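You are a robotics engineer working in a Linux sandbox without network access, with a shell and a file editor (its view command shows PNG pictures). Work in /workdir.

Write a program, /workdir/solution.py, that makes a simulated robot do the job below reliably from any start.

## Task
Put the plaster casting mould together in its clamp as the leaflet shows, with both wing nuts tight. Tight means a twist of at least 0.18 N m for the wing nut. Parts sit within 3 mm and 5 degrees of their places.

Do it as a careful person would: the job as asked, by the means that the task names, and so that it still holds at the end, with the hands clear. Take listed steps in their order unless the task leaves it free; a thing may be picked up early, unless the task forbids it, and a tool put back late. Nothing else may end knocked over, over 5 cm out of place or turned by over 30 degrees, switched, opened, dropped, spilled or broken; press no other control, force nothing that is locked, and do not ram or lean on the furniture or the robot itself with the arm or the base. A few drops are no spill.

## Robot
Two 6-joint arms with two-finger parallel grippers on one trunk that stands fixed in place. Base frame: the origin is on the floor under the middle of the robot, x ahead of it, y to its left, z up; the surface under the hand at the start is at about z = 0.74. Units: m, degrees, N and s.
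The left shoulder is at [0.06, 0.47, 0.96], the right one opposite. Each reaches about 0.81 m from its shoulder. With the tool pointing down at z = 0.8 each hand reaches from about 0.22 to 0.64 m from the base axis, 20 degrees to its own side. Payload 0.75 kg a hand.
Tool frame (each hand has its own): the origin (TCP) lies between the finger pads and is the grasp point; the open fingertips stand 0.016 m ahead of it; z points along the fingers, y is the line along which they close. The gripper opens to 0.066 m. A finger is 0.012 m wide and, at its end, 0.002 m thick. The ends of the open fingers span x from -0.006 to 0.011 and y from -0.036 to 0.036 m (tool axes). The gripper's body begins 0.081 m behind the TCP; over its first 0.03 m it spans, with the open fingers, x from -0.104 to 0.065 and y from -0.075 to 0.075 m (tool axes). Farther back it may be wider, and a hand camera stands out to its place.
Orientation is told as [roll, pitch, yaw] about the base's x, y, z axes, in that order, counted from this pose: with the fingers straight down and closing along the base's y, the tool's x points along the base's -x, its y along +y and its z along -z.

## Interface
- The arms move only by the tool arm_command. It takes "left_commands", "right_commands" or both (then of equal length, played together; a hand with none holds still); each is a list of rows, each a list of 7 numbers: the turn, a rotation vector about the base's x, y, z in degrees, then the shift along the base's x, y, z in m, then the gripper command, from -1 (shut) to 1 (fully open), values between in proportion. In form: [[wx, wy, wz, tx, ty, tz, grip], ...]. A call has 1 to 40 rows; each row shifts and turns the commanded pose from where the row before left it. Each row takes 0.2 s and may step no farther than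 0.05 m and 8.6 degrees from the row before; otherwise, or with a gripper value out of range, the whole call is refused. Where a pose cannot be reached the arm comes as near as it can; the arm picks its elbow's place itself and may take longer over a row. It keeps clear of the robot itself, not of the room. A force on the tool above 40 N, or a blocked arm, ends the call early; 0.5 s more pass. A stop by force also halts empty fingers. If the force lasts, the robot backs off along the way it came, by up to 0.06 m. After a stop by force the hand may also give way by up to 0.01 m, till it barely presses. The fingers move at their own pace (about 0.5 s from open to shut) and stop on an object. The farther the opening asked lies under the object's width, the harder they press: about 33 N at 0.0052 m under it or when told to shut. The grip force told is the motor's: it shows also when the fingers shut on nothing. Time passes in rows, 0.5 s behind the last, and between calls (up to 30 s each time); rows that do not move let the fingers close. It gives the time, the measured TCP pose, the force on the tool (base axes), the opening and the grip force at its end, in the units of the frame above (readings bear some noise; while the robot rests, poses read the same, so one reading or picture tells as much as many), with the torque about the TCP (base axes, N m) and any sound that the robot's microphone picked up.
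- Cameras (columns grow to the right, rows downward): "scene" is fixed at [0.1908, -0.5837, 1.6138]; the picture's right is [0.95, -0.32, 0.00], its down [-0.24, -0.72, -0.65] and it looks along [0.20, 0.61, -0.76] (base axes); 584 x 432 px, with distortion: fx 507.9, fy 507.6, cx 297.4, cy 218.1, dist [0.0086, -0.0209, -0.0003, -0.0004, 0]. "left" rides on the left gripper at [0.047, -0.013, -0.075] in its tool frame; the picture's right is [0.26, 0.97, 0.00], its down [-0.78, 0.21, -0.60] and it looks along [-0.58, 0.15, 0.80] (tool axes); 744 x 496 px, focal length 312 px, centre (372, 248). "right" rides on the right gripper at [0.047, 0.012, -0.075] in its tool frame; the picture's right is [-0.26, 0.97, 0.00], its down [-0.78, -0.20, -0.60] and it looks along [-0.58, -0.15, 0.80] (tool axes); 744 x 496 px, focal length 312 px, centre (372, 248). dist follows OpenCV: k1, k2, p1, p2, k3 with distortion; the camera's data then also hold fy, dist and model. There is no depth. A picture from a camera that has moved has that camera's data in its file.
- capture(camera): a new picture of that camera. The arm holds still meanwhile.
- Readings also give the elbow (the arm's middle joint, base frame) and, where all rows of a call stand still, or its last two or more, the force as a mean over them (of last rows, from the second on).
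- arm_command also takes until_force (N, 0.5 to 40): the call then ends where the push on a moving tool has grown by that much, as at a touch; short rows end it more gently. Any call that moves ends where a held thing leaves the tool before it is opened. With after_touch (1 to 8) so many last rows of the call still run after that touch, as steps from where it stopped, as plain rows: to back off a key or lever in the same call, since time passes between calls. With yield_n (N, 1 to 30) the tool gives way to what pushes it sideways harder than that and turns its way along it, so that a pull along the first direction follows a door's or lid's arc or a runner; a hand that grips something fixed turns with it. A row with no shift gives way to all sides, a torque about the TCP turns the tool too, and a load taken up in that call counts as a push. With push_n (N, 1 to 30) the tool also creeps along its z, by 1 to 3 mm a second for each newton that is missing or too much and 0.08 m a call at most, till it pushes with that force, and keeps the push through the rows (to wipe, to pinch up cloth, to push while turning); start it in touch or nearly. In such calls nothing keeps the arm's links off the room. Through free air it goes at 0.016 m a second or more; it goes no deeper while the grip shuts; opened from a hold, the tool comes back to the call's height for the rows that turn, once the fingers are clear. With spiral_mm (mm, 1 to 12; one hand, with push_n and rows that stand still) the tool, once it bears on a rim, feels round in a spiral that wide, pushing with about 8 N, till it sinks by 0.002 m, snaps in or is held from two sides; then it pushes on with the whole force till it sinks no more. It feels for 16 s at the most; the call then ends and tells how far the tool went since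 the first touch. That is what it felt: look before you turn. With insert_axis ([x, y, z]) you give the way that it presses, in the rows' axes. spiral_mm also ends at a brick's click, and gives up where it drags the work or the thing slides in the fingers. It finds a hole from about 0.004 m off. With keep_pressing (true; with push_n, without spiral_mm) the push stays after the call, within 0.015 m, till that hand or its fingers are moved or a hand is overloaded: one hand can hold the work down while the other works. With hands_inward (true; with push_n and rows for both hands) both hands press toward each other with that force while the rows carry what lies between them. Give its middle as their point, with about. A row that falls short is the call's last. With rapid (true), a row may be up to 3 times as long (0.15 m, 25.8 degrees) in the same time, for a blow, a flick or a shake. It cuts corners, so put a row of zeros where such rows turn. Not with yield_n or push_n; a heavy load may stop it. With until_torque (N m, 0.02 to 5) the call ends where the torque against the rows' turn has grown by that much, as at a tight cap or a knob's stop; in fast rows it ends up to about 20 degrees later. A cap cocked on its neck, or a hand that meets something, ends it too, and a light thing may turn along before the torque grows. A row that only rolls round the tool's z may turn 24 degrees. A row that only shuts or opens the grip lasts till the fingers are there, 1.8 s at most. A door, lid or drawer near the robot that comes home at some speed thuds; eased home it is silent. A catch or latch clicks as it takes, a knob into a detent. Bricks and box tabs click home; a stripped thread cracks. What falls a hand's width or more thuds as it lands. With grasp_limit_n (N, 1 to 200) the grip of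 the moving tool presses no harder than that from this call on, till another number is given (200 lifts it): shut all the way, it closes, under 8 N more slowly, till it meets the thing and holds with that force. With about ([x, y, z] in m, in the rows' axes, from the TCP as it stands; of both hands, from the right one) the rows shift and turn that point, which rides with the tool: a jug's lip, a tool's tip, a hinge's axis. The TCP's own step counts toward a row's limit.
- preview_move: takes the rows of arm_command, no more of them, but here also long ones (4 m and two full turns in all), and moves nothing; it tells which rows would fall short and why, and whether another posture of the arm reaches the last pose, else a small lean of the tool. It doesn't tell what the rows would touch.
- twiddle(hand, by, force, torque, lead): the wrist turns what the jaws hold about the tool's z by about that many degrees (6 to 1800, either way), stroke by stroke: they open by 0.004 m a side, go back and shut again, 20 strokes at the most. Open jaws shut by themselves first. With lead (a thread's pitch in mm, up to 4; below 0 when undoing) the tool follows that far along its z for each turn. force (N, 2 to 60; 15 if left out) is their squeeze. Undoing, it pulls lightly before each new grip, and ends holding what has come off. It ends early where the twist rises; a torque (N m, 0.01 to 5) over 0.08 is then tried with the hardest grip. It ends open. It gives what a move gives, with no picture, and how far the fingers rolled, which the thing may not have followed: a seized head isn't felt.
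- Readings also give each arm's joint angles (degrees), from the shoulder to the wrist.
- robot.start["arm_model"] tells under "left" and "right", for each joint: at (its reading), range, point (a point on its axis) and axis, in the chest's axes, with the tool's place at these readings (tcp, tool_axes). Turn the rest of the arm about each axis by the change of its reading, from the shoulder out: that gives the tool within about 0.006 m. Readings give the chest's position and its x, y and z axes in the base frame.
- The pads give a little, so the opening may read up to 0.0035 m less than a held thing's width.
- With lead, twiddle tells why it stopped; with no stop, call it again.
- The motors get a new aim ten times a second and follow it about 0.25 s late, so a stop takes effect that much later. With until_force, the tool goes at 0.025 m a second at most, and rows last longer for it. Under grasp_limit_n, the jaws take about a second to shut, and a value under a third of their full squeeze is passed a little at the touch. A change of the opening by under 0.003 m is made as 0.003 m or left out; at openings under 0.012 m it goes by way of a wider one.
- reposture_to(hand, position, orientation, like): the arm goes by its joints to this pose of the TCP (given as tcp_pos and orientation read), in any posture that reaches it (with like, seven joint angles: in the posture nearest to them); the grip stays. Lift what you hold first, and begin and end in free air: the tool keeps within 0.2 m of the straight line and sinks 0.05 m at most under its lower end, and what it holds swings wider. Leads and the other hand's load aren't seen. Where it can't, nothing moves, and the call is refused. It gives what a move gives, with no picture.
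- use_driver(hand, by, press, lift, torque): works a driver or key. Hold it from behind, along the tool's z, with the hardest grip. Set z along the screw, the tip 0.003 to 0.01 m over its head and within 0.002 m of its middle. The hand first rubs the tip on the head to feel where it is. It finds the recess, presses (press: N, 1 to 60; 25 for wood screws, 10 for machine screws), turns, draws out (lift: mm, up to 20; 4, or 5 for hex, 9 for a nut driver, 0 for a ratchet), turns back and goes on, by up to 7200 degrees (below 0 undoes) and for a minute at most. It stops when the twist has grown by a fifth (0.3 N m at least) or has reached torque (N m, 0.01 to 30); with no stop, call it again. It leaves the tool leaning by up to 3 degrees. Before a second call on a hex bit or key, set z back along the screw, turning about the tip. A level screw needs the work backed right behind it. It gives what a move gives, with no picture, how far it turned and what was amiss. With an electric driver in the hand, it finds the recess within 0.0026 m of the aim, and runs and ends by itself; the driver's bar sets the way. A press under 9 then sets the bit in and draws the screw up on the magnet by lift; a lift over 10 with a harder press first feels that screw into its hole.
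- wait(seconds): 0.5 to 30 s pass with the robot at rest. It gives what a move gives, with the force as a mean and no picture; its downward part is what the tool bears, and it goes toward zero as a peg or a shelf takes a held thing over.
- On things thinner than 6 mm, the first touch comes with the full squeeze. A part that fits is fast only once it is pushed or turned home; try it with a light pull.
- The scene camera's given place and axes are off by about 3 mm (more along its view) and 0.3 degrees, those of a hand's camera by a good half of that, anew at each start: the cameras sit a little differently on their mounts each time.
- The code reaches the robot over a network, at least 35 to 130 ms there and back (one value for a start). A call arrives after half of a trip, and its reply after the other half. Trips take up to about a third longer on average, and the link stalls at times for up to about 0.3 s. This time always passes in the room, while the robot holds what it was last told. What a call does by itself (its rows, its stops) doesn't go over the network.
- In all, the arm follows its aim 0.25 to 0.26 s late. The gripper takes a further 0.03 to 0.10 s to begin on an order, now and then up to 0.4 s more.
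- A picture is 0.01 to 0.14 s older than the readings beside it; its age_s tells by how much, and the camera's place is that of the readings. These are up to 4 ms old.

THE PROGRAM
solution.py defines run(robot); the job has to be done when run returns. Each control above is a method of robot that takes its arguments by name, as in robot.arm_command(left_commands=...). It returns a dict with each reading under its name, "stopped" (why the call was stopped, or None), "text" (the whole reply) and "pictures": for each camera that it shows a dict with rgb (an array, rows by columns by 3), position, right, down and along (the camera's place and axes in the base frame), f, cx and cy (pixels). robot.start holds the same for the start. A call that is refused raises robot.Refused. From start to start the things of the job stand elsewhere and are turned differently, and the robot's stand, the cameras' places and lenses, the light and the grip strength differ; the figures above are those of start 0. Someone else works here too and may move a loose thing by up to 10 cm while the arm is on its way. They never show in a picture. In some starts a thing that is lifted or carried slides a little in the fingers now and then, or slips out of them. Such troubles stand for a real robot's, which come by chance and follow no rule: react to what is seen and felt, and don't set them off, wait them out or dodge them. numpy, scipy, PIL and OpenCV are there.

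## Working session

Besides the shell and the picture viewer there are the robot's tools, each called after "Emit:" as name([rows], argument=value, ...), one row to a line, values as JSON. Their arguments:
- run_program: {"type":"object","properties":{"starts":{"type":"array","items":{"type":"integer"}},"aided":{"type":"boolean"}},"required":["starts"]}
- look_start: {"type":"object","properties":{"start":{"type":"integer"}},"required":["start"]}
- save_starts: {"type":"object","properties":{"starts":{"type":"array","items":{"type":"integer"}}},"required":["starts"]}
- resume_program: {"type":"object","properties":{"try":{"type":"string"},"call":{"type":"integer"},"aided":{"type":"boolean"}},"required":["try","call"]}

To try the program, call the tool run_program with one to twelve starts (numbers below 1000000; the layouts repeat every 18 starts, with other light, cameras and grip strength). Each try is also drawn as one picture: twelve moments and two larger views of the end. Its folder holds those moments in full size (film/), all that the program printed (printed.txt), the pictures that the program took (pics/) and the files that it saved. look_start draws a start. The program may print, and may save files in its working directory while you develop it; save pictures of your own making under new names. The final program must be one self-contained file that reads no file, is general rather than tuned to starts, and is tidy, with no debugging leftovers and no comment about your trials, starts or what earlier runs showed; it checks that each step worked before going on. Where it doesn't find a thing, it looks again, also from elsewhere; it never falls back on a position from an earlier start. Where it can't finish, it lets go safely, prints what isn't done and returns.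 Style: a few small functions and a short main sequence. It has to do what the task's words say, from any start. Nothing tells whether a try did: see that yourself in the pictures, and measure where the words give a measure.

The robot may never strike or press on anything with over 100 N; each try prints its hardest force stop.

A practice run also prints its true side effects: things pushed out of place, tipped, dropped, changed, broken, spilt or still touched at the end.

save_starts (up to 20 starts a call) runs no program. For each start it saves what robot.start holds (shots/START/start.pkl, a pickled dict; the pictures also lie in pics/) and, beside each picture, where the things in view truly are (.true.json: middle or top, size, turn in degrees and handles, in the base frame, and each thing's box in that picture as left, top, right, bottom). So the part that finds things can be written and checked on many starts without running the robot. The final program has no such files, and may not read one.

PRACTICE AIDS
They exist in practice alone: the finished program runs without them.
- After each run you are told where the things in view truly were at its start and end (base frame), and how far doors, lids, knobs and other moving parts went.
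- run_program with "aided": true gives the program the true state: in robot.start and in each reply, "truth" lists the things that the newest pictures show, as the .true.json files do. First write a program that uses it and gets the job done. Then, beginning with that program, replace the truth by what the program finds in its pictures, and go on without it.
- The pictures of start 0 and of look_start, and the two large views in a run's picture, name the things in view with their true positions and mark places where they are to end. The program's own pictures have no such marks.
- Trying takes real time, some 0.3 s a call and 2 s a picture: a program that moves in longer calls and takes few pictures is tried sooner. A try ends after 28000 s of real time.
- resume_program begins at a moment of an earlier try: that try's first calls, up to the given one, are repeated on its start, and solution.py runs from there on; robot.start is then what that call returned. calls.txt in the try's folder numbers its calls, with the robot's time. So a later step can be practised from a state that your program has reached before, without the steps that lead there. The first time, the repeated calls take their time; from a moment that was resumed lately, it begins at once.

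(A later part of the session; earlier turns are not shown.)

```bash
cd /workdir; cat src/p1_shapes.py src/p2_vision.py
```

```text
"""Put the casting mould together in its clamp and tighten both wing nuts.

Models of the parts are fitted to the edges in the pictures. The same fit calibrates the arms,
so every pick and every placing is steered by what the hand's camera has just seen.
Lengths are in mm and angles in degrees; heights count from the table top.
"""
from collections import namedtuple
from functools import lru_cache
from itertools import islice, product

import cv2
import numpy as np
from numpy.linalg import inv, norm
from scipy.spatial.transform import Rotation

TABLE_HEIGHT = 740
TABLE, PLASTER, PINE, TEAK, STEEL, SHADE, BLACK, ROOM = range(8)


class Trouble(Exception):
    """A step that could not be done."""


# ---------------------------------------------------------------- poses

def unit(v):
    return v / np.maximum(norm(v, axis=-1, keepdims=True), 1e-12)


def shift(x=0.0, y=0.0, z=0.0):
    T = np.eye(4)
    T[:3, 3] = x, y, z
    return T


def twist(v):
    """The pose for a shift and a rotation vector."""
    T = shift(*v[:3])
    T[:3, :3] = cv2.Rodrigues(np.radians(v[3:]))[0]
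    return T


def untwist(T):
    return np.r_[T[:3, 3], Rotation.from_matrix(T[:3, :3]).as_rotvec(degrees=True)]


def turn(axis, angle):
    return twist(np.eye(6)[3 + "xyz".index(axis)] * angle)


def carry(T, points):
    return points @ T[:3, :3].T + T[:3, 3]


def lever(points):
    """How points move under a small twist about the origin."""
    swing = np.radians(np.cross(np.eye(3), points[..., None, :])).swapaxes(-1, -2)
    return np.concatenate([np.broadcast_to(np.eye(3), swing.shape), swing], -1)


def adjoint(T):
    """Takes a small twist in the frame T to one about the origin."""
    R = T[:3, :3]
    return np.block([[R, -lever(T[:3, 3])[:, 3:] @ R], [np.zeros((3, 3)), R]])


DOWN = turn("y", 180)


# ---------------------------------------------------------------- shapes

class Block:
    """A convex solid between two polygons, less its holes."""

    def __init__(self, low, high, stuff=None, holes=()):
        self.low, self.high = low, high = np.array(low, float), np.array(high, float)
        self.stuff, self.holes = stuff, holes
        caps = [np.cross(p, np.roll(p, -1, 0)).sum(0) for p in (low, high)]
        normals = unit(np.vstack([np.cross(np.roll(low, -1, 0) - low, high - low), *caps]))
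        on = np.vstack([low, low[0], high[0]])
        self.normals = normals * np.sign(((on - (low + high).mean(0) / 2) * normals).sum(1))[:, None]
        self.offsets = (self.normals * on).sum(1)

    def gap(self, points):
        """Roughly how far points lie outside the solid."""
        outside = (points @ self.normals.T - self.offsets).max(-1)
        return np.max([outside] + [-hole.gap(points) for hole in self.holes], 0)

    def span(self, origin, rays, grow=0.0):
        """Where rays enter and leave the solid, and the normals there."""
        slope = rays @ self.normals.T
        slope[np.abs(slope) < 1e-9] = 1e-9
        t = (self.offsets + grow - self.normals @ origin) / slope
        enter, leave = np.where(slope < 0, t, -1e4), np.where(slope > 0, t, 1e4)
        return enter.max(1), leave.min(1), self.normals[enter.argmax(1)], self.normals[leave.argmin(1)]

    def edges(self, step):
        """Rows of point, direction and, on a curved wall, the normals on either side."""
        k = len(self.low)
        pair = np.c_[self.normals[:k], np.roll(self.normals[:k], 1, 0)]
        curved = (pair[:, :3] * pair[:, 3:]).sum(1, keepdims=True) > 0.9
        start = np.vstack([self.low, self.high, self.low])
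        along = np.vstack([np.roll(self.low, -1, 0), np.roll(self.high, -1, 0), self.high]) - start
        counts = np.maximum(1, np.round(norm(along, axis=1) / step)).astype(int)
        i = np.repeat(np.arange(3 * k), counts)
        share = np.concatenate([(np.arange(n) + 0.5) / n for n in counts])[:, None]
        return np.c_[start[i] + share * along[i], unit(along)[i], np.vstack([0 * pair, 0 * pair, pair * curved])[i]]


class Shape:
    """Blocks, with points along their edges. A block of no material only marks room to keep out of."""

    def __init__(self, *blocks, step=3.0):
        self.blocks, self.step = blocks, step
        rows = [(b, np.vstack([c.edges(step) for c in (b, *b.holes)])) for b in blocks if b.stuff is not None]
        self.edges = np.vstack([e[b.gap(e[:, :3]) < 0.03] for b, e in rows])
        self.points = self.edges[:, :3]
        self.centre = (self.points.min(0) + self.points.max(0)) / 2
        self.radius = norm(self.points - self.centre, axis=1).max() + step
        (x0, y0, z0), (x1, y1, _) = self.points.min(0), self.points.max(0)
        self.sole = np.array(rect(x0, x1, y0, y1, z0))

    def gap(self, points):
        points = points[norm(points - self.centre, axis=1) < self.radius + 30]
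        return min(block.gap(points).min(initial=30) for block in self.blocks)


def clearance(shape, T, other, other_T):
    """Roughly the least distance between two shapes, up to 30 mm."""
    if norm(carry(T, shape.centre) - carry(other_T, other.centre)) > shape.radius + other.radius + 30:
        return 30
    between = inv(T) @ other_T
    return min(shape.gap(carry(between, other.points)), other.gap(carry(inv(between), shape.points)))


def rect(x0, x1, y0, y1, z):
    return [[x1, y0, z], [x1, y1, z], [x0, y1, z], [x0, y0, z]]


def box(x0, x1, y0, y1, z0, z1, stuff=BLACK, holes=()):
    return Block(rect(x0, x1, y0, y1, z0), rect(x0, x1, y0, y1, z1), stuff, holes)


def square(a, b, z0, z1, stuff=None, holes=()):
    return Block(rect(-a, a, -a, a, z0), rect(-b, b, -b, b, z1), stuff, holes)


def cone(r0, r1, z0, z1, stuff=None, holes=(), x=0, y=0, n=32):
    a = np.arange(n) * 2 * np.pi / n
    low, high = (np.c_[x + r * np.cos(a), y + r * np.sin(a), np.full(n, z)] for r, z in ((r0, z0), (r1, z1)))
    return Block(low, high, stuff, holes)


def mitred(inner, outer, z):
    return [(outer, outer, z), (-outer, outer, z), (-inner, inner, z), (inner, inner, z)]


BOARD_TOP, FOOT_FLOOR, SIDE_HEIGHT, RECESS, COLLAR_HEIGHT, BAR_HEIGHT = 18, 14, 70, 6, 22, 12
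ROD_Y, ROD_TOP = 85, 145
CAVITY = cone(22, 31, 0, SIDE_HEIGHT)
WING = np.array([(9.8, 1), (14.4, 5.4), (19.6, 11.5), (19.4, 16.3), (18.5, 18.4), (15.8, 20.3), (10.8, 18.6), (7.1, 10.7)])
SHAPES = {
    "clamp": Shape(
        box(-78, 78, -115.2, 115.2, 0, 16.7, PINE),
        Block(rect(-78, 78, -115.2, 115.2, 16.7), rect(-76.7, 76.7, -113.9, 113.9, BOARD_TOP), PINE),
        square(67.7, 67.7, BOARD_TOP, 23.5, TEAK, [square(57, 57, BOARD_TOP, 22), square(57, 58.7, 22, 23.5)]),
        *[cone(3.6, 3.6, 24.8, ROD_TOP - 0.5, STEEL, y=y, n=24) for y in (ROD_Y, -ROD_Y)],
        *[cone(7.3, 7.3, BOARD_TOP, 24.8, STEEL, y=y, n=6) for y in (ROD_Y, -ROD_Y)], step=4),
    "leaflet": Shape(
        Block(rect(0, 2, -210, 210, 0), rect(148, 150, -210, 210, 257), PLASTER),
        Block(rect(0, 200, -210, 210, 0), rect(148, 200, -210, 210, 257)), step=10),
    "foot": Shape(
        square(56, 56, 0, 19.8, PLASTER, [square(45.5, 45.5, FOOT_FLOOR, 18), square(45.5, 47.5, 18, 19.8)]),
        cone(20.8, 20.8, FOOT_FLOOR, 27, PLASTER), cone(20.8, 19, 27, 29, PLASTER)),
    "side": Shape(
        Block(mitred(15.4, 44.8, 0), mitred(21.6, 44.8, 68.9), PLASTER, [CAVITY]),
        Block(mitred(21.6, 44.8, 68.9), mitred(21.7, 43.8, SIDE_HEIGHT), PLASTER, [CAVITY])),
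    "collar": Shape(square(56, 56, 0, COLLAR_HEIGHT, PLASTER, [
        square(47.5, 45.5, 0, 2), square(45.5, 45.5, 2, RECESS), cone(30, 34, RECESS, COLLAR_HEIGHT)])),
    "bar": Shape(box(-24.9, 24.9, -103, 103, 0, BAR_HEIGHT, TEAK, [
        cone(14.9, 14.9, 0, BAR_HEIGHT), *[cone(4.6, 4.6, 0, BAR_HEIGHT, y=y, n=16) for y in (ROD_Y, -ROD_Y)]])),
    "nut": Shape(
        cone(9.6, 7.6, 0, 10.6, SHADE, [cone(4.4, 4.4, 0, 10.6, n=16)], n=24),
        *[Block(*(np.c_[np.full(len(WING), x), s * WING[:, 0], WING[:, 1]] for x in (-1.8, 1.8)), SHADE)
          for s in (1, -1)], step=2),
}
TABLE_TOP = Shape(box(-500, 1500, -1500, 1500, -50, 0, TABLE), step=1000), np.eye(4)
FOREARM_SHAPE = Shape(box(0, 190, -22, 22, -15, 15), box(190, 320, -38, 38, -22, 22), step=8)
FINGER = [(16.4, -1.6, 8.3, 0.2, 1.7), (-30, -17.7, 17.6, 4.5, 22), (-75, -29, 26.6, 8.7, 27)]


@lru_cache(None)
def fingers(width):
    """Both fingers in the tool's frame, from the tips back."""
    outlines = [[rect(x0, x1, s * (width / 2 + inner), s * (width / 2 + outer), z)
                 for z, x0, x1, inner, outer in FINGER] for s in (1, -1)]
    return Shape(*[Block(a, b, BLACK) for finger in outlines for a, b in zip(finger, finger[1:])])


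@lru_cache(None)
def gripper(width, hand):
    """The fingers with the gripper's body, its cameras and the wrist."""
    camera = -12 if hand == "left" else 12
    return Shape(*fingers(width).blocks, box(-30, 25, -76, 76, -105, -75), box(-104, -35, -22, 22, -128, -82),
                 box(25, 62, camera - 11, camera + 11, -100, -66), cone(33, 33, -215, -105, n=8), step=6)


# ---------------------------------------------------------------- what is known, and how well

STATES = 120
FIRM = np.zeros(6)


def flat(spread, angle):
    """The doubt about a thing that stands on the table."""
    return np.array([spread, spread, 0, 0, 0, angle])


def loose(spread, angle):
    return np.repeat([spread, angle], 3)


class Belief:
    """One Gaussian over the errors of all frames."""

    def __init__(self):
        self.mean, self.cov, self.used = np.zeros(STATES), np.zeros((STATES, STATES)), 0

    def claim(self):
        self.used += 6
        return slice(self.used - 6, self.used)

    def restart(self, i, doubt):
        self.mean[i] = self.cov[i] = self.cov[:, i] = 0
        self.cov[i, i] = np.diag(np.square(doubt))


class Frame:
    """An uncertain pose, relative to a parent frame or to the table."""

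    def __init__(self, belief):
        self.belief, self.i, self.anchor, self.parent = belief, belief.claim(), None, None

    def put(self, pose, doubt, parent=None):
        self.anchor, self.parent = pose, parent
        self.belief.restart(self.i, doubt)
        return self

    def drift(self, doubt, about=np.eye(4)):
        root = adjoint(about) * doubt
        self.belief.cov[self.i, self.i] += root @ root.T

    def rattle(self, play, kept=0.85):
        """Forget a share of what was learnt about a frame that has only so much play."""
        self.belief.mean[self.i] *= kept
        self.belief.cov[self.i] *= kept
        self.belief.cov[:, self.i] *= kept
        self.drift(play * np.sqrt(1 - kept ** 2))

    def local(self):
        return self.anchor @ twist(self.belief.mean[self.i])

    def pose(self):
        return self.parent.pose() @ self.local() if self.parent else self.local()

    def sway(self):
        """The frame's twist for a change of each state."""
        sway = self.parent.sway() if self.parent else np.zeros((6, STATES))
        sway[:, self.i] += adjoint(self.pose())
        return sway


class Thing(Frame):
    def __init__(self, belief, kind):
        super().__init__(belief)
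        self.kind, self.shape = kind, SHAPES.get(kind)
        self.lost, self.score, self.seat = True, None, None

    def middle(self):
        return carry(self.pose(), self.shape.centre)


# ---------------------------------------------------------------- pictures

def ramp(x, middle, width):
    return np.clip((x - middle) / width + 0.5, 0, 1)


def classify(rgb):
    """For each pixel, how much it looks like each material; the table sets the white balance."""
    log = np.log(cv2.GaussianBlur(rgb, (0, 0), 0.6) + 8)
    red, blue, light = log[..., 0] - log[..., 1], log[..., 2] - log[..., 1], log[..., 1]
    table = (red + blue < -0.14) & (red < -0.04) & (light > 3.9)
    usual = [np.median(c[table]) for c in (red, blue, light)] if table.mean() > 0.01 else (-0.14, -0.12, 5.0)
    red, blue, light = red - usual[0], blue - usual[1], light - usual[2]
    lit, green = ramp(light, -0.95, 0.4), 1 - ramp(red, 0.07, 0.07)
    wood, teak = ramp(red - blue, 0.26, 0.16) * ramp(red, 0.12, 0.08), ramp(red + 0.35 * blue, 0.33, 0.1)
    grey = (1 - wood) * (1 - green)
    steel = (1 - wood) * np.maximum((1 - green) * ramp(light, -0.3, 0.3), ramp(light, 0.3, 0.2))
    shade = 1 - ramp(light, -0.3, 0.3)
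    return np.dstack([green * lit, grey * ramp(light, -0.5, 0.4), wood * (1 - teak) * lit,
                      wood * teak * ramp(light, -1.6, 0.4), steel, shade, (1 - lit) * (1 - wood),
                      np.full_like(lit, 0.5)]).astype(np.float32)


def camera_pose(picture):
    u, _, v = np.linalg.svd(np.array([picture["right"], picture["down"], picture["along"]]).T)
    T = shift(*(1000 * np.array(picture["position"]) - [0, 0, TABLE_HEIGHT]))
    T[:3, :3] = u @ v
    return T


def sample(image, pixels):
    pixels = pixels.astype(np.float32)
    return cv2.remap(image, pixels[..., 0], pixels[..., 1], cv2.INTER_LINEAR, borderMode=cv2.BORDER_REPLICATE)


def cast(bodies, origin, rays):
    """What each ray meets first: its distance, normal, material and body."""
    n = len(rays)
    depth = -origin[2] / np.minimum(rays[:, 2], -0.05)
    normal, who = np.tile([0.0, 0.0, 1.0], (n, 1)), np.full(n, -1)
    stuff = np.where(np.abs(origin[0] + rays[:, 0] * depth - 600) < 380, TABLE, ROOM)
    for k, (shape, T) in enumerate(bodies):
        start, local = carry(inv(T), origin), rays @ T[:3, :3]
        near = np.flatnonzero(norm(np.cross(shape.centre - start, local), axis=1) < shape.radius)
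        for block in (b for b in shape.blocks if len(near) and b.stuff is not None):
            enter, leave, facing, _ = block.span(start, local[near])
            hit = (0 < enter) & (enter < np.minimum(leave, depth[near]))
            i, enter, leave, facing = near[hit], enter[hit], leave[hit], facing[hit]
            spans = [hole.span(start, local[i], 0.02) for hole in block.holes]
            for into, out, _, wall in spans + spans[-2::-1]:
                through = (into <= enter) & (enter < out)
                enter[through], facing[through] = out[through], -wall[through]
            hit = enter < np.minimum(leave, depth[i])
            i = i[hit]
            depth[i], normal[i], stuff[i], who[i] = enter[hit], facing[hit] @ T[:3, :3].T, block.stuff, k
    stuff[(stuff == SHADE) & (normal[:, 2] > 0.7)] = STEEL
    return depth, normal, stuff, who


class View:
    """A picture with its camera and the things that may show in it."""

    def __init__(self, picture, camera, things):
        self.camera, self.things = camera, things
        self.rgb = picture["rgb"].astype(np.float32)
        self.stuff = classify(self.rgb)
        self.blurred = lru_cache(None)(lambda blur: cv2.GaussianBlur(self.stuff, (0, 0), blur / 2.5))
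        self.size = np.array(self.rgb.shape[1::-1])
        self.focal = np.array([picture["f"], picture.get("fy", picture["f"])])
        self.centre, self.dist = np.array([picture["cx"], picture["cy"]]), picture.get("dist", np.zeros(5))

    def known(self):
        return [thing for thing in self.things if thing.anchor is not None]

    def bodies(self):
        return [(thing.shape, thing.pose()) for thing in self.known()]

    def project(self, points):
        local = carry(inv(self.camera.pose()), points)
        xy = local[..., :2] / np.maximum(local[..., 2:], 1)
        r2 = np.minimum((xy * xy).sum(-1, keepdims=True), 1.5)
        return self.centre + self.focal * xy * (1 + self.dist[0] * r2 + self.dist[1] * r2 * r2)

    def rays(self, pixels):
        return unit(np.c_[(pixels - self.centre) / self.focal, np.ones(len(pixels))]) @ self.camera.pose()[:3, :3].T

    def contains(self, pixels):
        return ((pixels > 3) & (pixels < self.size - 4)).all(-1)

    def at(self, pixels):
        x, y = np.moveaxis(np.clip(pixels.round().astype(int), 0, self.size - 1), -1, 0)
        return y, x


class Outline:
    """The edges of a thing that a view should show, with the materials on either side."""

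    def __init__(self, view, thing, most=400):
        T, eye = thing.pose(), view.camera.pose()[:3, 3]
        edges = thing.shape.edges
        local = edges[:, :3] - carry(inv(T), eye)
        edges = edges[(edges[:, 6:9] * local).sum(1) * (edges[:, 9:] * local).sum(1) <= 0]
        edges = edges[view.contains(view.project(carry(T, edges[:, :3])))]
        stride = 1 + len(edges) // (3 * most)
        edges = edges[::stride]
        points, along = carry(T, edges[:, :3]), edges[:, 3:6] @ T[:3, :3].T
        distance, rays = norm(points - eye, axis=1), unit(points - eye)
        across, pixel = unit(np.cross(along, rays)), 1 / view.focal[0]
        beside = unit(rays + np.stack([-across, across]) * pixel)
        met = cast(view.bodies(), eye, beside.reshape(-1, 3))
        depth, normal, stuff, who = (m.reshape(2, len(points), *m.shape[1:]) for m in met)
        off = ((eye + beside * depth[..., None] - points) * normal).sum(-1)
        slack, curved = 2 + 6 * pixel * distance, edges[:, 6:].any(1)
        on = (np.abs(off) < 0.1 + (0.3 + 3 * curved) * pixel * distance) & (np.abs(depth - distance) < slack * (1 + 2 * curved))
        crease = on.all(0) & (((normal[1] - normal[0]) * across).sum(1) < 0)
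        step = ((normal[0] * normal[1]).sum(1) < 0.85) | (np.abs(depth[0] - depth[1]) > 2 + slack)
        shows = ((on & (who == view.known().index(thing))).any(0) & (on | (depth > distance)).all(0)
                 & ((stuff[0] != stuff[1]) | (step & ~crease & (stuff[0] != BLACK))))
        self.view, self.thing, self.points, self.sides = view, thing, points[shows], stuff[:, shows]
        self.lengths = stride * thing.shape.step * norm(np.cross(along, rays), axis=1)[shows]
        self.rise = (normal[1, :, 2] - normal[0, :, 2])[shows]
        self.pixels = view.project(self.points)
        self.motion = np.stack([view.project(self.points + e / 100) - self.pixels for e in np.eye(3)], -1) * 100
        tangent, outward = (np.einsum("nij,nj->ni", self.motion, v[shows]) for v in (along, across))
        self.normals = unit(outward - unit(tangent) * (unit(tangent) * outward).sum(1, keepdims=True))
        self.contour = (self.sides[0] != self.sides[1]) & (self.sides != ROOM).all(0)

    def jacobian(self):
        return self.motion @ lever(self.points) @ (self.thing.sway() - self.view.camera.sway())

    def match(self, reach):
        """How far along its normal each edge really lies, and how sure that is."""
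        if not len(self.points):
            return np.zeros(0), np.zeros(0)
        t = np.arange(-2 * int(2.5 * reach + 4), 2 * int(2.5 * reach + 4) + 1) / 2
        line = self.pixels[:, None] + self.normals[:, None] * t[:, None]
        tangent = (self.normals[:, ::-1] * [1, -1])[:, None]
        colour = sum(sample(self.view.rgb, line + s * tangent) for s in (-1.2, 0, 1.2)) / 3
        change = np.roll(colour, -2, 1) - np.roll(colour, 2, 1)
        strength, stuff, k = norm(change, axis=2) / 1.73, sample(self.view.stuff, line), np.arange(len(line))
        sure = strength ** 2 / (strength ** 2 + 64) * (strength + 30) / (strength + 60)
        for side, roll in zip(self.sides, (4, -4)):
            black = stuff[..., BLACK] * ~np.isin(side, (BLACK, SHADE))[:, None]
            sure *= np.roll((0.05 + stuff[k, :, side]) * (1 - 0.9 * black), roll, 1)
        shaded = (self.sides[0] == self.sides[1]) & (np.abs(self.rise) > 0.5)
        shaded_wrongly = shaded[:, None] & (change.sum(2) * self.rise[:, None] < 0)
        peak = (strength >= np.roll(strength, 1, 1)) & (strength > np.roll(strength, -1, 1)) & (np.abs(t) < t[-1] - 2)
        sure *= peak * np.where(shaded_wrongly, 0.1, 1)
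        j = (sure * np.exp(-0.5 * (t / reach) ** 2)).argmax(1).clip(1, len(t) - 2)
        a, b, c = (strength[k, j + d] for d in (-1, 0, 1))
        return t[j] + np.clip(0.25 * (a - c) / np.minimum(a - 2 * b + c, -1e-6), -0.5, 0.5), sure[k, j]

    def contrast(self, moves, blur):
        """For each trial move of the pixels, how well the contour parts the right materials."""
        stuff = self.view.blurred(blur)
        (a, b), normals = self.sides[:, self.contour], self.normals[self.contour]
        pixels = (self.pixels + moves)[:, self.contour]
        before, behind = self.view.at(pixels - blur * normals), self.view.at(pixels + blur * normals)
        right, wrong = (stuff[(*before, i)] * stuff[(*behind, j)] for i, j in ((a, b), (b, a)))
        return (right - wrong).sum(1) / (len(a) + 10)


def lock_on(view, thing, cov):
    """Move the states, within the doubt cov, till the thing's contour lies on its picture."""
    random, belief = np.random.default_rng(0), thing.belief
    values, vectors = np.linalg.eigh(cov)
    root = vectors * np.sqrt(np.maximum(values, 0))
    for _ in range(8):
        outline = Outline(view, thing, 100)
        if outline.contour.sum() < 10:
            return
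        jacobian = outline.jacobian()
        spread = np.sqrt(np.square(np.einsum("ni,nij->nj", outline.normals, jacobian) @ root).sum(1).mean())
        if spread < 1.5:
            return
        trials = random.normal(size=(1000, STATES)) @ root.T
        moves = (trials @ jacobian.reshape(-1, STATES).T).reshape(len(trials), -1, 2)
        best = np.argsort(-outline.contrast(moves, int(np.clip(spread / 2, 1, 12))))[:10]
        belief.mean += trials[best].mean(0)
        root = root * 0.55


def refine(view, thing, mean, cov, reaches=(4, 3, 2, 1.5, 1.2)):
    """Fit the states to the thing's edges and to what was believed before; gives the doubt that is left."""
    for reach in reaches:
        outline = Outline(view, thing)
        offset, sure = outline.match(reach)
        weight = sure * (sure > 0.1) / (1 + (offset / (0.6 * reach)) ** 2) ** 2
        weight *= 4 / max(1, weight.sum() / 50)
        slope = np.einsum("ni,nij->nj", outline.normals, outline.jacobian())
        left = np.linalg.solve(np.eye(STATES) + cov @ slope.T @ (slope * weight[:, None]), cov)
        thing.belief.mean = mean + left @ slope.T @ (weight * (offset + slope @ (thing.belief.mean - mean)))
    return (left + left.T) / 2


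def agreement(view, thing, share=0.25):
    """From 0 to 1, how well the picture bears out a thing's pose; None if under that share of it shows."""
    outline = Outline(view, thing)
    beside = [view.stuff[(*view.at(outline.pixels + s * outline.normals), BLACK)] for s in (-3, 3)]
    counts = outline.contour & (np.minimum(*beside) < 0.5)
    if counts.sum() < 15 or outline.lengths[counts].sum() < share * 4 * thing.shape.radius:
        return None
    offset, sure = outline.match(1.5)
    tolerance = 1 + 0.5 * view.focal[0] / norm(thing.middle() - view.camera.pose()[:3, 3])
    edges = (ramp(sure, 0.15, 0.2) * (np.abs(offset) < tolerance))[counts].mean()
    pixels = np.random.default_rng(0).uniform(outline.pixels.min(0), outline.pixels.max(0), (800, 2))
    _, _, expected, who = cast(view.bodies(), view.camera.pose()[:3, 3], view.rays(pixels))
    inside = (who == view.known().index(thing)) & (expected != SHADE) & (expected != STEEL)
    bare = view.stuff[(*view.at(pixels[inside]), TABLE)].sum() / (inside.sum() + 20)
    return edges * max(0, 1 - 3 * max(0, bare - 0.04))


TRUSTED = 0.5


def measure(view, thing):
    """Learn from a thing's edges, unless they disagree with the picture; gives the agreement."""
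    belief = thing.belief
    if agreement(view, thing, share=0.1) is None:
        return None
    mean = belief.mean.copy()
    lock_on(view, thing, belief.cov)
    left = refine(view, thing, mean, belief.cov)
    score = agreement(view, thing)
    if (score or 0) >= TRUSTED:
        belief.cov = left
    else:
        belief.mean = mean
    return score


def measure_from(view, thing, poses, doubt):
    """Measure a thing from the one of several poses, in its parent's frame, that leads to the best agreement."""
    belief, tried = thing.belief, []
    mean, cov = belief.mean, belief.cov
    for T in poses:
        belief.mean, belief.cov = mean.copy(), cov.copy()
        tried.append((measure(view, thing.put(T, doubt, thing.parent)), T, belief.mean, belief.cov))
    thing.score, thing.anchor, belief.mean, belief.cov = max(tried, key=lambda t: max(t[0] or 0, TRUSTED - 0.01))


WORK_AREA = np.array([(220, -700), (820, 750)])
SYMMETRY = {"clamp": 180, "leaflet": 360, "foot": 90, "side": 360, "collar": 90, "bar": 180, "nut": 180}


def unexplained(view, shape):
    """Spots on the table where a shape's material shows and no known thing does, with their areas."""
    eye, shows = view.camera.pose()[:3, 3], view.stuff[..., shape.blocks[0].stuff] > 0.5
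    if shape is SHAPES["nut"]:
        _, blobs, stats, _ = cv2.connectedComponentsWithStats(shows.astype(np.uint8))
        shows &= stats[blobs, cv2.CC_STAT_AREA] < (50 * view.focal[0] / eye[2]) ** 2
    pixels = 2 * np.argwhere(shows[::2, ::2])[:, ::-1]
    rays = view.rays(pixels)
    distance = (shape.centre[2] - eye[2]) / np.minimum(rays[:, 2], -0.01)
    spots, areas = eye[:2] + rays[:, :2] * distance[:, None], (2 * distance / view.focal[0]) ** 2
    keep = np.flatnonzero(((spots > WORK_AREA[0]) & (spots < WORK_AREA[1])).all(1))
    keep = keep[cast(view.bodies(), eye, rays[keep])[3] < 0]
    return spots[keep], areas[keep]


def guesses(view, thing):
    """Likely poses of a thing on the table, the best first."""
    shape, eye = thing.shape, view.camera.pose()[:3, 3]
    cell = np.clip(1.2 * shape.radius, 40, 100)
    spots, areas = unexplained(view, shape)
    cells, index = np.unique(spots // cell, axis=0, return_inverse=True)
    steps = np.linspace(-0.6 * cell, 0.6 * cell, 25)
    grid = np.array([(x, y, 0) for x in steps for y in steps])
    yaws = range(-18, 19, 3) if thing.kind in ("clamp", "leaflet") else range(0, SYMMETRY[thing.kind], 10)
    found = []
    for middle in (cells[np.bincount(index.ravel(), areas, len(cells)) > 0.04 * cell ** 2] + 0.5) * cell:
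        blur = int(np.clip(0.06 * cell * view.focal[0] / norm(np.r_[middle, 0] - eye), 1, 12))
        for yaw in yaws:
            T = shift(*middle) @ turn("z", yaw) @ shift(*-shape.centre[:2])
            outline = Outline(view, thing.put(T, FIRM), 60)
            scores = outline.contrast(np.einsum("nij,gj->gni", outline.motion, grid), blur)
            found.append((scores.max(), shift(*grid[scores.argmax()]) @ T))
    thing.anchor, kept = None, []
    for score, T in sorted(found, key=lambda f: -f[0]):
        if score > 0.2 and sum(norm(carry(T, shape.centre) - carry(K, shape.centre)) < cell / 3 for K in kept) < 3:
            kept.append(T)
    return kept[:24]


def try_pose(view, thing, T):
    """Fit a thing alone, from a guess; gives how well it agrees, and its pose."""
    belief = thing.belief
    thing.put(T, flat(0.1 * thing.shape.radius, 6))
    own = np.zeros((STATES, STATES))
    own[thing.i, thing.i] = belief.cov[thing.i, thing.i]
    mean = belief.mean.copy()
    lock_on(view, thing, own / 4)
    refine(view, thing, mean, own, (3, 2, 1.2))
    score, T = agreement(view, thing, share=0.5) or 0, thing.pose()
    thing.anchor = None
    return score, T


def apart(shape, T, other, other_T):
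    return clearance(shape, T, other, other_T) > -3 and norm(carry(T, shape.centre) - carry(other_T, other.centre)) > 18


def search(view, things):
    """Find lost things of one kind on the table; those that stay lost keep the place where they were."""
    if not things:
        return
    first, before = things[0], [(t, None if t.anchor is None else t.pose()) for t in things]
    for thing in things:
        thing.put(None, FIRM)
    needed = 0.55 if first.kind in ("clamp", "leaflet") else 0.75
    for score, T in sorted((try_pose(view, first, T) for T in guesses(view, first)), key=lambda f: -f[0]):
        if before and score > needed and all(apart(first.shape, T, *body) for body in view.bodies()):
            before.sort(key=lambda b: 150 if b[1] is None else norm((b[1] - T)[:3, 3]))
            thing = before.pop(0)[0].put(T, flat(20, 4))
            thing.lost, thing.score = False, score if first.kind == "leaflet" else measure(view, thing)
    for thing, T in before:
        thing.put(T, flat(6, 4))
```

```bash
cd /workdir; cat src/p3_arm.py src/p4_cell.py
```

```text
# ---------------------------------------------------------------- the arms

SHOULDER = {"left": np.array([60, 470, 220]), "right": np.array([60, -470, 220])}
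SIGNS = {"left": np.array([-1, 1, 1, -1, 1, -1]), "right": np.ones(6)}
LINKS = [(0, 0, 0), (0, 0, 0), (60, 0, 300), (300, 0, 0), (0, 0, 0), (0, 0, 0)]
JOINT_AXES = "zyyxyx"
UPPER_ARM, FOREARM, HAND, REACH = np.hypot(60, 300), 300, 199.7, 603
LIMITS = np.array([(-120, -80, 20, -165, 12, -165), (120, 68, 165, 165, 120, 165)])
STOPS = np.array([(-175, -104, 18, -174, 5, -174), (175, 69.8, 177, 174, 125.5, 174)])
FRICTION = np.array([0.2, 0.6, 0.15, 0, 0, 0])
WIDEST, TIP = 66, np.array([3.4, 0, 16])
LEVEL = np.array([1, 1, 0.35])


def links(hand, q):
    """The frames of the six joints and of the tool."""
    frames = [shift(*SHOULDER[hand])]
    for link, axis, angle in zip(LINKS, JOINT_AXES, SIGNS[hand] * q - [0, 0, 90, 0, 0, 0]):
        frames.append(frames[-1] @ shift(*link) @ turn(axis, angle))
    return frames[1:] + [frames[-1] @ turn("y", 90) @ shift(z=HAND)]


def wrist(hand, T):
    return T[..., :3, 3] - HAND * T[..., :3, 2] - SHOULDER[hand]


def joints(hand, T):
    """The joint angles for one tool pose or for many."""
    w = wrist(hand, T)
    d = np.minimum(norm(w, axis=-1), UPPER_ARM + FOREARM - 0.5)
    swing, rise = np.arctan2(w[..., 1], w[..., 0]), np.arctan2(w[..., 2], norm(w[..., :2], axis=-1))
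    upper, lower = (np.arccos((a * a + d * d - b * b) / (2 * a * d)) for a, b in ((UPPER_ARM, FOREARM), (FOREARM, UPPER_ARM)))
    shoulder, pitch = np.arctan2(300, 60) - rise - upper, lower - rise
    x = np.stack([np.cos(swing) * np.cos(pitch), np.sin(swing) * np.cos(pitch), -np.sin(pitch)], -1)
    y = np.stack([-np.sin(swing), np.cos(swing), 0 * swing], -1)
    M = np.stack([x, y, np.cross(x, y)], -2) @ T[..., :3, :3]
    angles = [swing, shoulder, pitch + np.pi / 2 - shoulder, np.arctan2(M[..., 1, 2], -M[..., 2, 2]),
              np.arccos(M[..., 0, 2].clip(-1, 1)), np.arctan2(M[..., 0, 1], -M[..., 0, 0])]
    return SIGNS[hand] * np.degrees(np.stack(angles, -1))


def between(A, B, steps):
    """Poses along the straight way from A to B."""
    return [A @ twist(untwist(inv(A) @ B) * (k + 1) / steps) for k in range(steps)]


class Linkage(Frame):
    """Where the joint readings put the tool; its states are the errors of those readings."""

    def __init__(self, belief, hand):
        super().__init__(belief)
        self.hand, self.q = hand, None
        belief.restart(self.i, np.array([1, 1, 2, 2, 2, 2.5]))

    def frames(self):
        return links(self.hand, self.q + self.belief.mean[self.i])

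    def pose(self):
        return self.frames()[-1]

    def sway(self):
        sway = np.zeros((6, STATES))
        columns = [adjoint(T)[:, 3 + "xyz".index(axis)] for T, axis in zip(self.frames(), JOINT_AXES)]
        sway[:, self.i] = np.array(columns).T * SIGNS[self.hand]
        return sway


class Arm:
    """Moves one tool to true poses, making up for friction and for the errors of the readings."""

    def __init__(self, robot, belief, hand):
        self.robot, self.hand, self.load = robot, hand, None
        self.linkage = Linkage(belief, hand)
        self.tool = Frame(belief).put(np.eye(4), FIRM, self.linkage)
        self.fingers = Thing(belief, "fingers").put(np.eye(4), FIRM, self.tool)
        self.read(robot.start)
        self.mount = inv(links(hand, self.linkage.q)[-1]) @ camera_pose(robot.start["pictures"][hand])
        self.camera = Frame(belief).put(self.mount, loose(1.8, 0.2), self.tool)
        self.command, self.heading, self.opening, self.in_step = self.linkage.q, np.zeros(6), WIDEST, False
        self.seen_at = np.zeros(6)

    def read(self, reply):
        T = shift(*(1000 * np.array(reply[self.hand + "_tcp_pos"]) - [0, 0, TABLE_HEIGHT]))
        roll, pitch, yaw = reply[self.hand + "_orientation"]
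        self.linkage.q = joints(self.hand, T @ turn("z", yaw) @ turn("y", pitch) @ turn("x", roll) @ DOWN)
        self.width, self.reply = 1000 * reply[self.hand + "_gripper_width"], reply
        self.fingers.shape = fingers(round(self.width, 1))

    def aim(self, T):
        """The joint readings at which the tool truly is at T."""
        return joints(self.hand, T @ inv(self.tool.local())) - self.linkage.belief.mean[self.linkage.i]

    def true(self, q):
        return links(self.hand, q + self.linkage.belief.mean[self.linkage.i])[-1] @ self.tool.local()

    def reaches(self, T):
        q = self.aim(T)
        return (norm(wrist(self.hand, T), axis=-1) <= REACH + 0.5) & ((q > LIMITS[0]) & (q < LIMITS[1])).all(-1)

    def body(self, T, opening):
        """The hand at T and the forearm behind it, as shapes with their poses."""
        return [(gripper(round(opening), self.hand), T), (FOREARM_SHAPE, links(self.hand, joints(self.hand, T))[2])]

    def viewpoint(self, point, distance, tilt, roll=0, swing=0):
        """The tool pose from which the camera sees a point, clear of the fingers."""
        away = point - SHOULDER[self.hand]
        return (shift(*point) @ turn("z", swing + np.degrees(np.arctan2(away[1], away[0]))) @ turn("y", -tilt)
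                @ turn("z", roll) @ DOWN @ shift(*-carry(self.mount, distance * unit(np.array([0, -0.3, 1])))))

    def within_reach(self, T):
        """T, drawn level toward the shoulder as far as needed."""
        w = wrist(self.hand, T)
        excess = max(0, norm(w[:2]) - np.sqrt(max(0, (REACH - 2) ** 2 - w[2] ** 2)))
        return shift(*(-excess * unit(w[:2]))) @ T

    def rows(self, goal, pace):
        """Rows that take the command to the joint angles goal."""
        for count in range(1, 400):
            poses = [links(self.hand, q)[-1] for q in np.linspace(self.command, goal, count + 1)]
            steps = np.array([np.r_[untwist(B @ inv(A))[3:], (B - A)[:3, 3] / 1000] for A, B in zip(poses, poses[1:])])
            roll_only = np.allclose(goal[:5], self.command[:5])
            if (norm(steps[:, :3], axis=1).max() <= pace * (23 if roll_only else 8.4)
                    and norm(steps[:, 3:], axis=1).max() <= pace * 0.048):
                break
        self.command = goal
        return [[*map(float, step), self.opening * 2 / WIDEST - 1] for step in steps]

    def send(self, rows, **options):
        for k in range(0, len(rows), 40):
            self.read(self.robot.arm_command(**{self.hand + "_commands": rows[k:k + 40]}, **options))
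            if self.reply["stopped"] or "push_n" in options or np.abs(self.command - self.linkage.q).max() > 8 and k + 40 >= len(rows):
                self.command, self.heading, self.in_step = self.linkage.q, np.zeros(6), False
                return False
        return True

    def follow(self, path, pace=0.8):
        """Pass through a list of joint readings; a joint that turns back first takes up its friction."""
        rows, at = [], self.linkage.q
        sag = self.command - at - FRICTION * self.heading
        for q in path:
            self.heading = np.where(np.abs(q - at) > 0.08, np.sign(q - at), self.heading)
            rows += self.rows((q + sag + FRICTION * self.heading).clip(*STOPS), pace)
            at = q
        return self.send(rows)

    def slide(self, *goals):
        """Go straight from pose to pose; a push that the hand exerts is kept."""
        poses = [self.tool.pose(), *goals]
        return self.follow([self.aim(T) for A, B in zip(poses, goals) for T in between(A, B, int(1 + norm((B - A)[:3, 3]) // 8))])

    def miss(self, goal, points):
        """How far points of the tool are from where goal has them; height counts less."""
        return (carry(goal, points) - carry(self.tool.pose(), points)) * LEVEL

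    def correct(self, goal, points):
        """One step toward goal; the wrist does the fine part."""
        step = self.aim(goal) - self.linkage.q
        step[:3] *= np.abs(step[:3]) > (0.25, 0.15, 0.4)
        slope = lever(carry(self.tool.pose(), points)) @ self.linkage.sway()[:, self.linkage.i]
        slope = (slope * LEVEL[:, None]).reshape(-1, 6)
        left, own = self.miss(goal, points).ravel() - slope @ step, slope[:, 3:]
        step[3:] += np.linalg.solve(own.T @ own + 0.2 * len(points) * np.eye(3), own.T @ left).clip(-1.5, 1.5)
        self.follow([self.linkage.q + step * [1, 1, 1, 0.75, 0.75, 0.75]])

    def settle(self, goal, points, tolerance):
        """Go straight to a pose and correct till the points are in place; the tolerance widens as it goes."""
        self.slide(goal)
        for k in range(12):
            if norm(self.miss(goal, points), axis=1).max() < tolerance * (1 + k / 12):
                return
            self.correct(goal, points)

    def grip(self, opening):
        self.opening = float(opening)
        self.send(self.rows(self.command, 1) * 2)

    def synchronise(self):
        """In free air, make the robot's commanded pose known again after a stop."""
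        if not self.in_step:
            self.command, self.heading, self.in_step = self.linkage.q, np.zeros(6), True
            self.read(self.robot.reposture_to(
                hand=self.hand, position=self.reply[self.hand + "_tcp_pos"], orientation=self.reply[self.hand + "_orientation"],
                like=self.reply[self.hand + "_joint angles"]))


# ---------------------------------------------------------------- looking and moving about

KINDS = ["clamp", "leaflet", "foot", "collar", "bar", "side", "side", "side", "side", "nut", "nut"]
PARKED = np.array([65, -20, 105, 0, 95, 0])
PLAY = {"foot": flat(0.7, 0.5), "side": flat(0.4, 0.4), "collar": flat(0.5, 0.4), "bar": flat(0.7, 0.4), "nut": flat(0.2, 0)}
SLIP = np.array([1, 0.3, 1, 1, 1.5, 1])


class Cell:
    """The robot and everything that it knows of its table."""

    def __init__(self, robot):
        self.robot, self.belief = robot, Belief()
        self.things = [Thing(self.belief, kind) for kind in KINDS]
        self.clamp, self.foot, self.margin = self.things[0], self.things[2], 5
        self.arms = [Arm(robot, self.belief, hand) for hand in SHOULDER]
        self.scene = Frame(self.belief).put(camera_pose(robot.start["pictures"]["scene"]), loose(3, 0.3))

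    def capture(self, arm):
        if arm is None:
            return View(self.robot.capture(camera="scene")["pictures"]["scene"], self.scene, self.things)
        picture = self.robot.capture(camera=arm.hand)["pictures"][arm.hand]
        arm.linkage.q = joints(arm.hand, camera_pose(picture) @ inv(arm.mount))
        if np.abs(arm.linkage.q - arm.seen_at).max() > 0.05:
            arm.tool.put(np.eye(4), loose(0.7, 0.15), arm.linkage)
            arm.linkage.drift(np.full(6, 0.06))
        arm.seen_at = arm.linkage.q
        return View(picture, arm.camera, self.things + [a.fingers for a in self.arms])

    def other(self, arm):
        return self.arms[arm is self.arms[0]]

    def look(self, arm=None, seek=()):
        """Take a picture and bring what is known up to date; search it for lost things of the kinds in seek."""
        view = self.capture(arm)
        if arm and not arm.load:
            measure(view, arm.fingers)
        for thing in sorted(view.known(), key=lambda t: t.parent is not None and not t.seat):
            if thing.kind in ("leaflet", "fingers"):
                continue
            if thing.seat:
                thing.rattle(PLAY[thing.kind])
            elif thing.parent is None and thing is not self.clamp:
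                thing.drift(flat(1.5, 1.5))
            thing.score = measure(view, thing)
            if thing.score is not None and thing.parent is None and thing is not self.clamp:
                thing.lost = thing.score < TRUSTED
        moved = {t.kind for t in self.things if t.lost and t.score is not None}
        for kind in sorted(moved | set(seek), key=KINDS.index):
            search(view, [t for t in self.things if t.kind == kind and t.lost])
        return view

    def obstacles(self, but=()):
        held = [arm.load for arm in self.arms]
        return [(t.shape, t.pose()) for t in self.things if t.anchor is not None and t not in held and t not in but]

    def room(self, arm, T, obstacles):
        """The least distance of the hand, with what it holds, from the obstacles."""
        moving = arm.body(T, max(arm.width, arm.opening))
        if arm.load:
            moving.append((arm.load.shape, T @ arm.load.local()))
        return min(clearance(*body, *obstacle) for body in moving for obstacle in obstacles + [TABLE_TOP])

    def way(self, arm, goal, level):
        """Joint readings that lead up to a level, across and down to goal."""
        legs = []
        for T in (arm.tool.pose(), goal):
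            rise = max(0, level - T[2, 3])
            legs.append([arm.aim(T)] + [arm.aim(arm.within_reach(shift(z=z) @ T)).clip(*STOPS)
                                        for z in np.linspace(0, rise, 2 + int(rise // 25))[1:] if rise])
        a, b = legs[0][-1], legs[1][-1]
        count = 2 + int((np.abs(b - a) / [3.5, 3.5, 5, 7, 7, 7]).max())
        return legs[0][1:] + list(np.linspace(a, b, count))[1:] + legs[1][-2::-1]

    def travel(self, arm, goal, margin=22):
        """Go to a pose by the lowest way that is clear."""
        arm.synchronise()
        other = self.other(arm)
        obstacles, ends = self.obstacles() + other.body(other.tool.pose(), other.opening), [arm.tool.pose(), goal]
        tight = [self.room(arm, T, obstacles) - 2 for T in ends]

        def spare(q):
            T = arm.true(q)
            needed = min(margin, *(room + 0.12 * norm(untwist(inv(E) @ T)) for room, E in zip(tight, ends)))
            return self.room(arm, T, obstacles) - needed

        for level in (0, 90, 130, 170, 210, 250, 290, 340):
            path = self.way(arm, goal, level)
            if all(spare(q) >= 0 for q in path):
                break
        if not arm.follow(path, 0.65 if arm.load else 0.9):
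            raise Trouble("the arm was stopped on its way")

    def park(self, but=None):
        for arm in self.arms:
            if arm is not but and np.abs(arm.linkage.q - PARKED).max() > 5:
                self.travel(arm, arm.true(PARKED))

    def look_at(self, arm, point, distance, roll=0, tilt=0, seek=()):
        """Look at a point from above, or as nearly so as the arm reaches."""
        self.park(but=arm)
        for lean in range(tilt, 70, 5):
            T = arm.viewpoint(point, distance, lean, roll)
            if arm.reaches(T) and self.room(arm, T, self.obstacles()) > 25:
                self.travel(arm, T)
                return self.look(arm, seek)
        return None

    def watch(self, arm, thing, pose, tools):
        """Bring the other hand's camera to where it best sees a thing at a pose while arm works at these tool poses."""
        watcher, points = self.other(arm), carry(pose, thing.shape.points[::7])
        obstacles = self.obstacles(but=[thing]) + [body for T in tools for body in arm.body(T, arm.opening)]
        best = np.inf, None
        for distance, tilt, swing in product((230, 270, 320, 380), (25, 40, 55), (-30, -15, 0, 15, 30)):
            T = watcher.viewpoint(carry(pose, thing.shape.centre) * [1, 1, 0.8], distance, tilt, swing=swing)
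            cost = distance / 100 + ((tilt - 40) / 25) ** 2 + (swing / 50) ** 2
            if cost < best[0] and watcher.reaches(T) and self.room(watcher, T, obstacles) > 28:
                eye = (T @ watcher.mount)[:3, 3]
                hidden = cast(obstacles, eye, unit(points - eye))[0] < norm(points - eye, axis=1) - 2
                best = min(best, (cost + 4 * hidden.mean(), T), key=lambda b: b[0])
        if best[1] is not None:
            self.travel(watcher, best[1])

    def nearest_arm(self, point):
        return min(self.arms, key=lambda arm: norm(SHOULDER[arm.hand] - point))

    def find(self, things):
        """Look for lost things: with the scene camera, then with the hands all over the table."""
        kinds = {thing.kind for thing in things}
        spots = [thing.middle() for thing in things if thing.lost and thing.anchor is not None]
        spots += [np.array([x, y, 0]) for y in (-150, -400, 100, 350, 550) for x in (400, 620)]
        if any(thing.lost for thing in things):
            self.park()
            self.look(seek=kinds)
        for spot in spots:
            if any(thing.lost for thing in things):
                self.look_at(self.nearest_arm(spot), spot, 330, seek=kinds)

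    def survey(self):
        """Find the clamp, calibrate both arms on it, and find the parts."""
        self.park()
        self.look(seek=KINDS)
        self.find([self.clamp])
        if self.clamp.lost:
            raise Trouble("the clamp was not found")
        for arm in self.arms:
            good = 0
            for distance, roll, tilt in ((380, 0, 0), (320, 50, 0), (300, -50, 20), (350, 90, 0), (330, -20, 10)):
                if good < 3 and self.look_at(arm, self.clamp.pose()[:3, 3], distance, roll, tilt, seek=KINDS):
                    good += (self.clamp.score or 0) >= TRUSTED
        self.find(self.things[2:])
```

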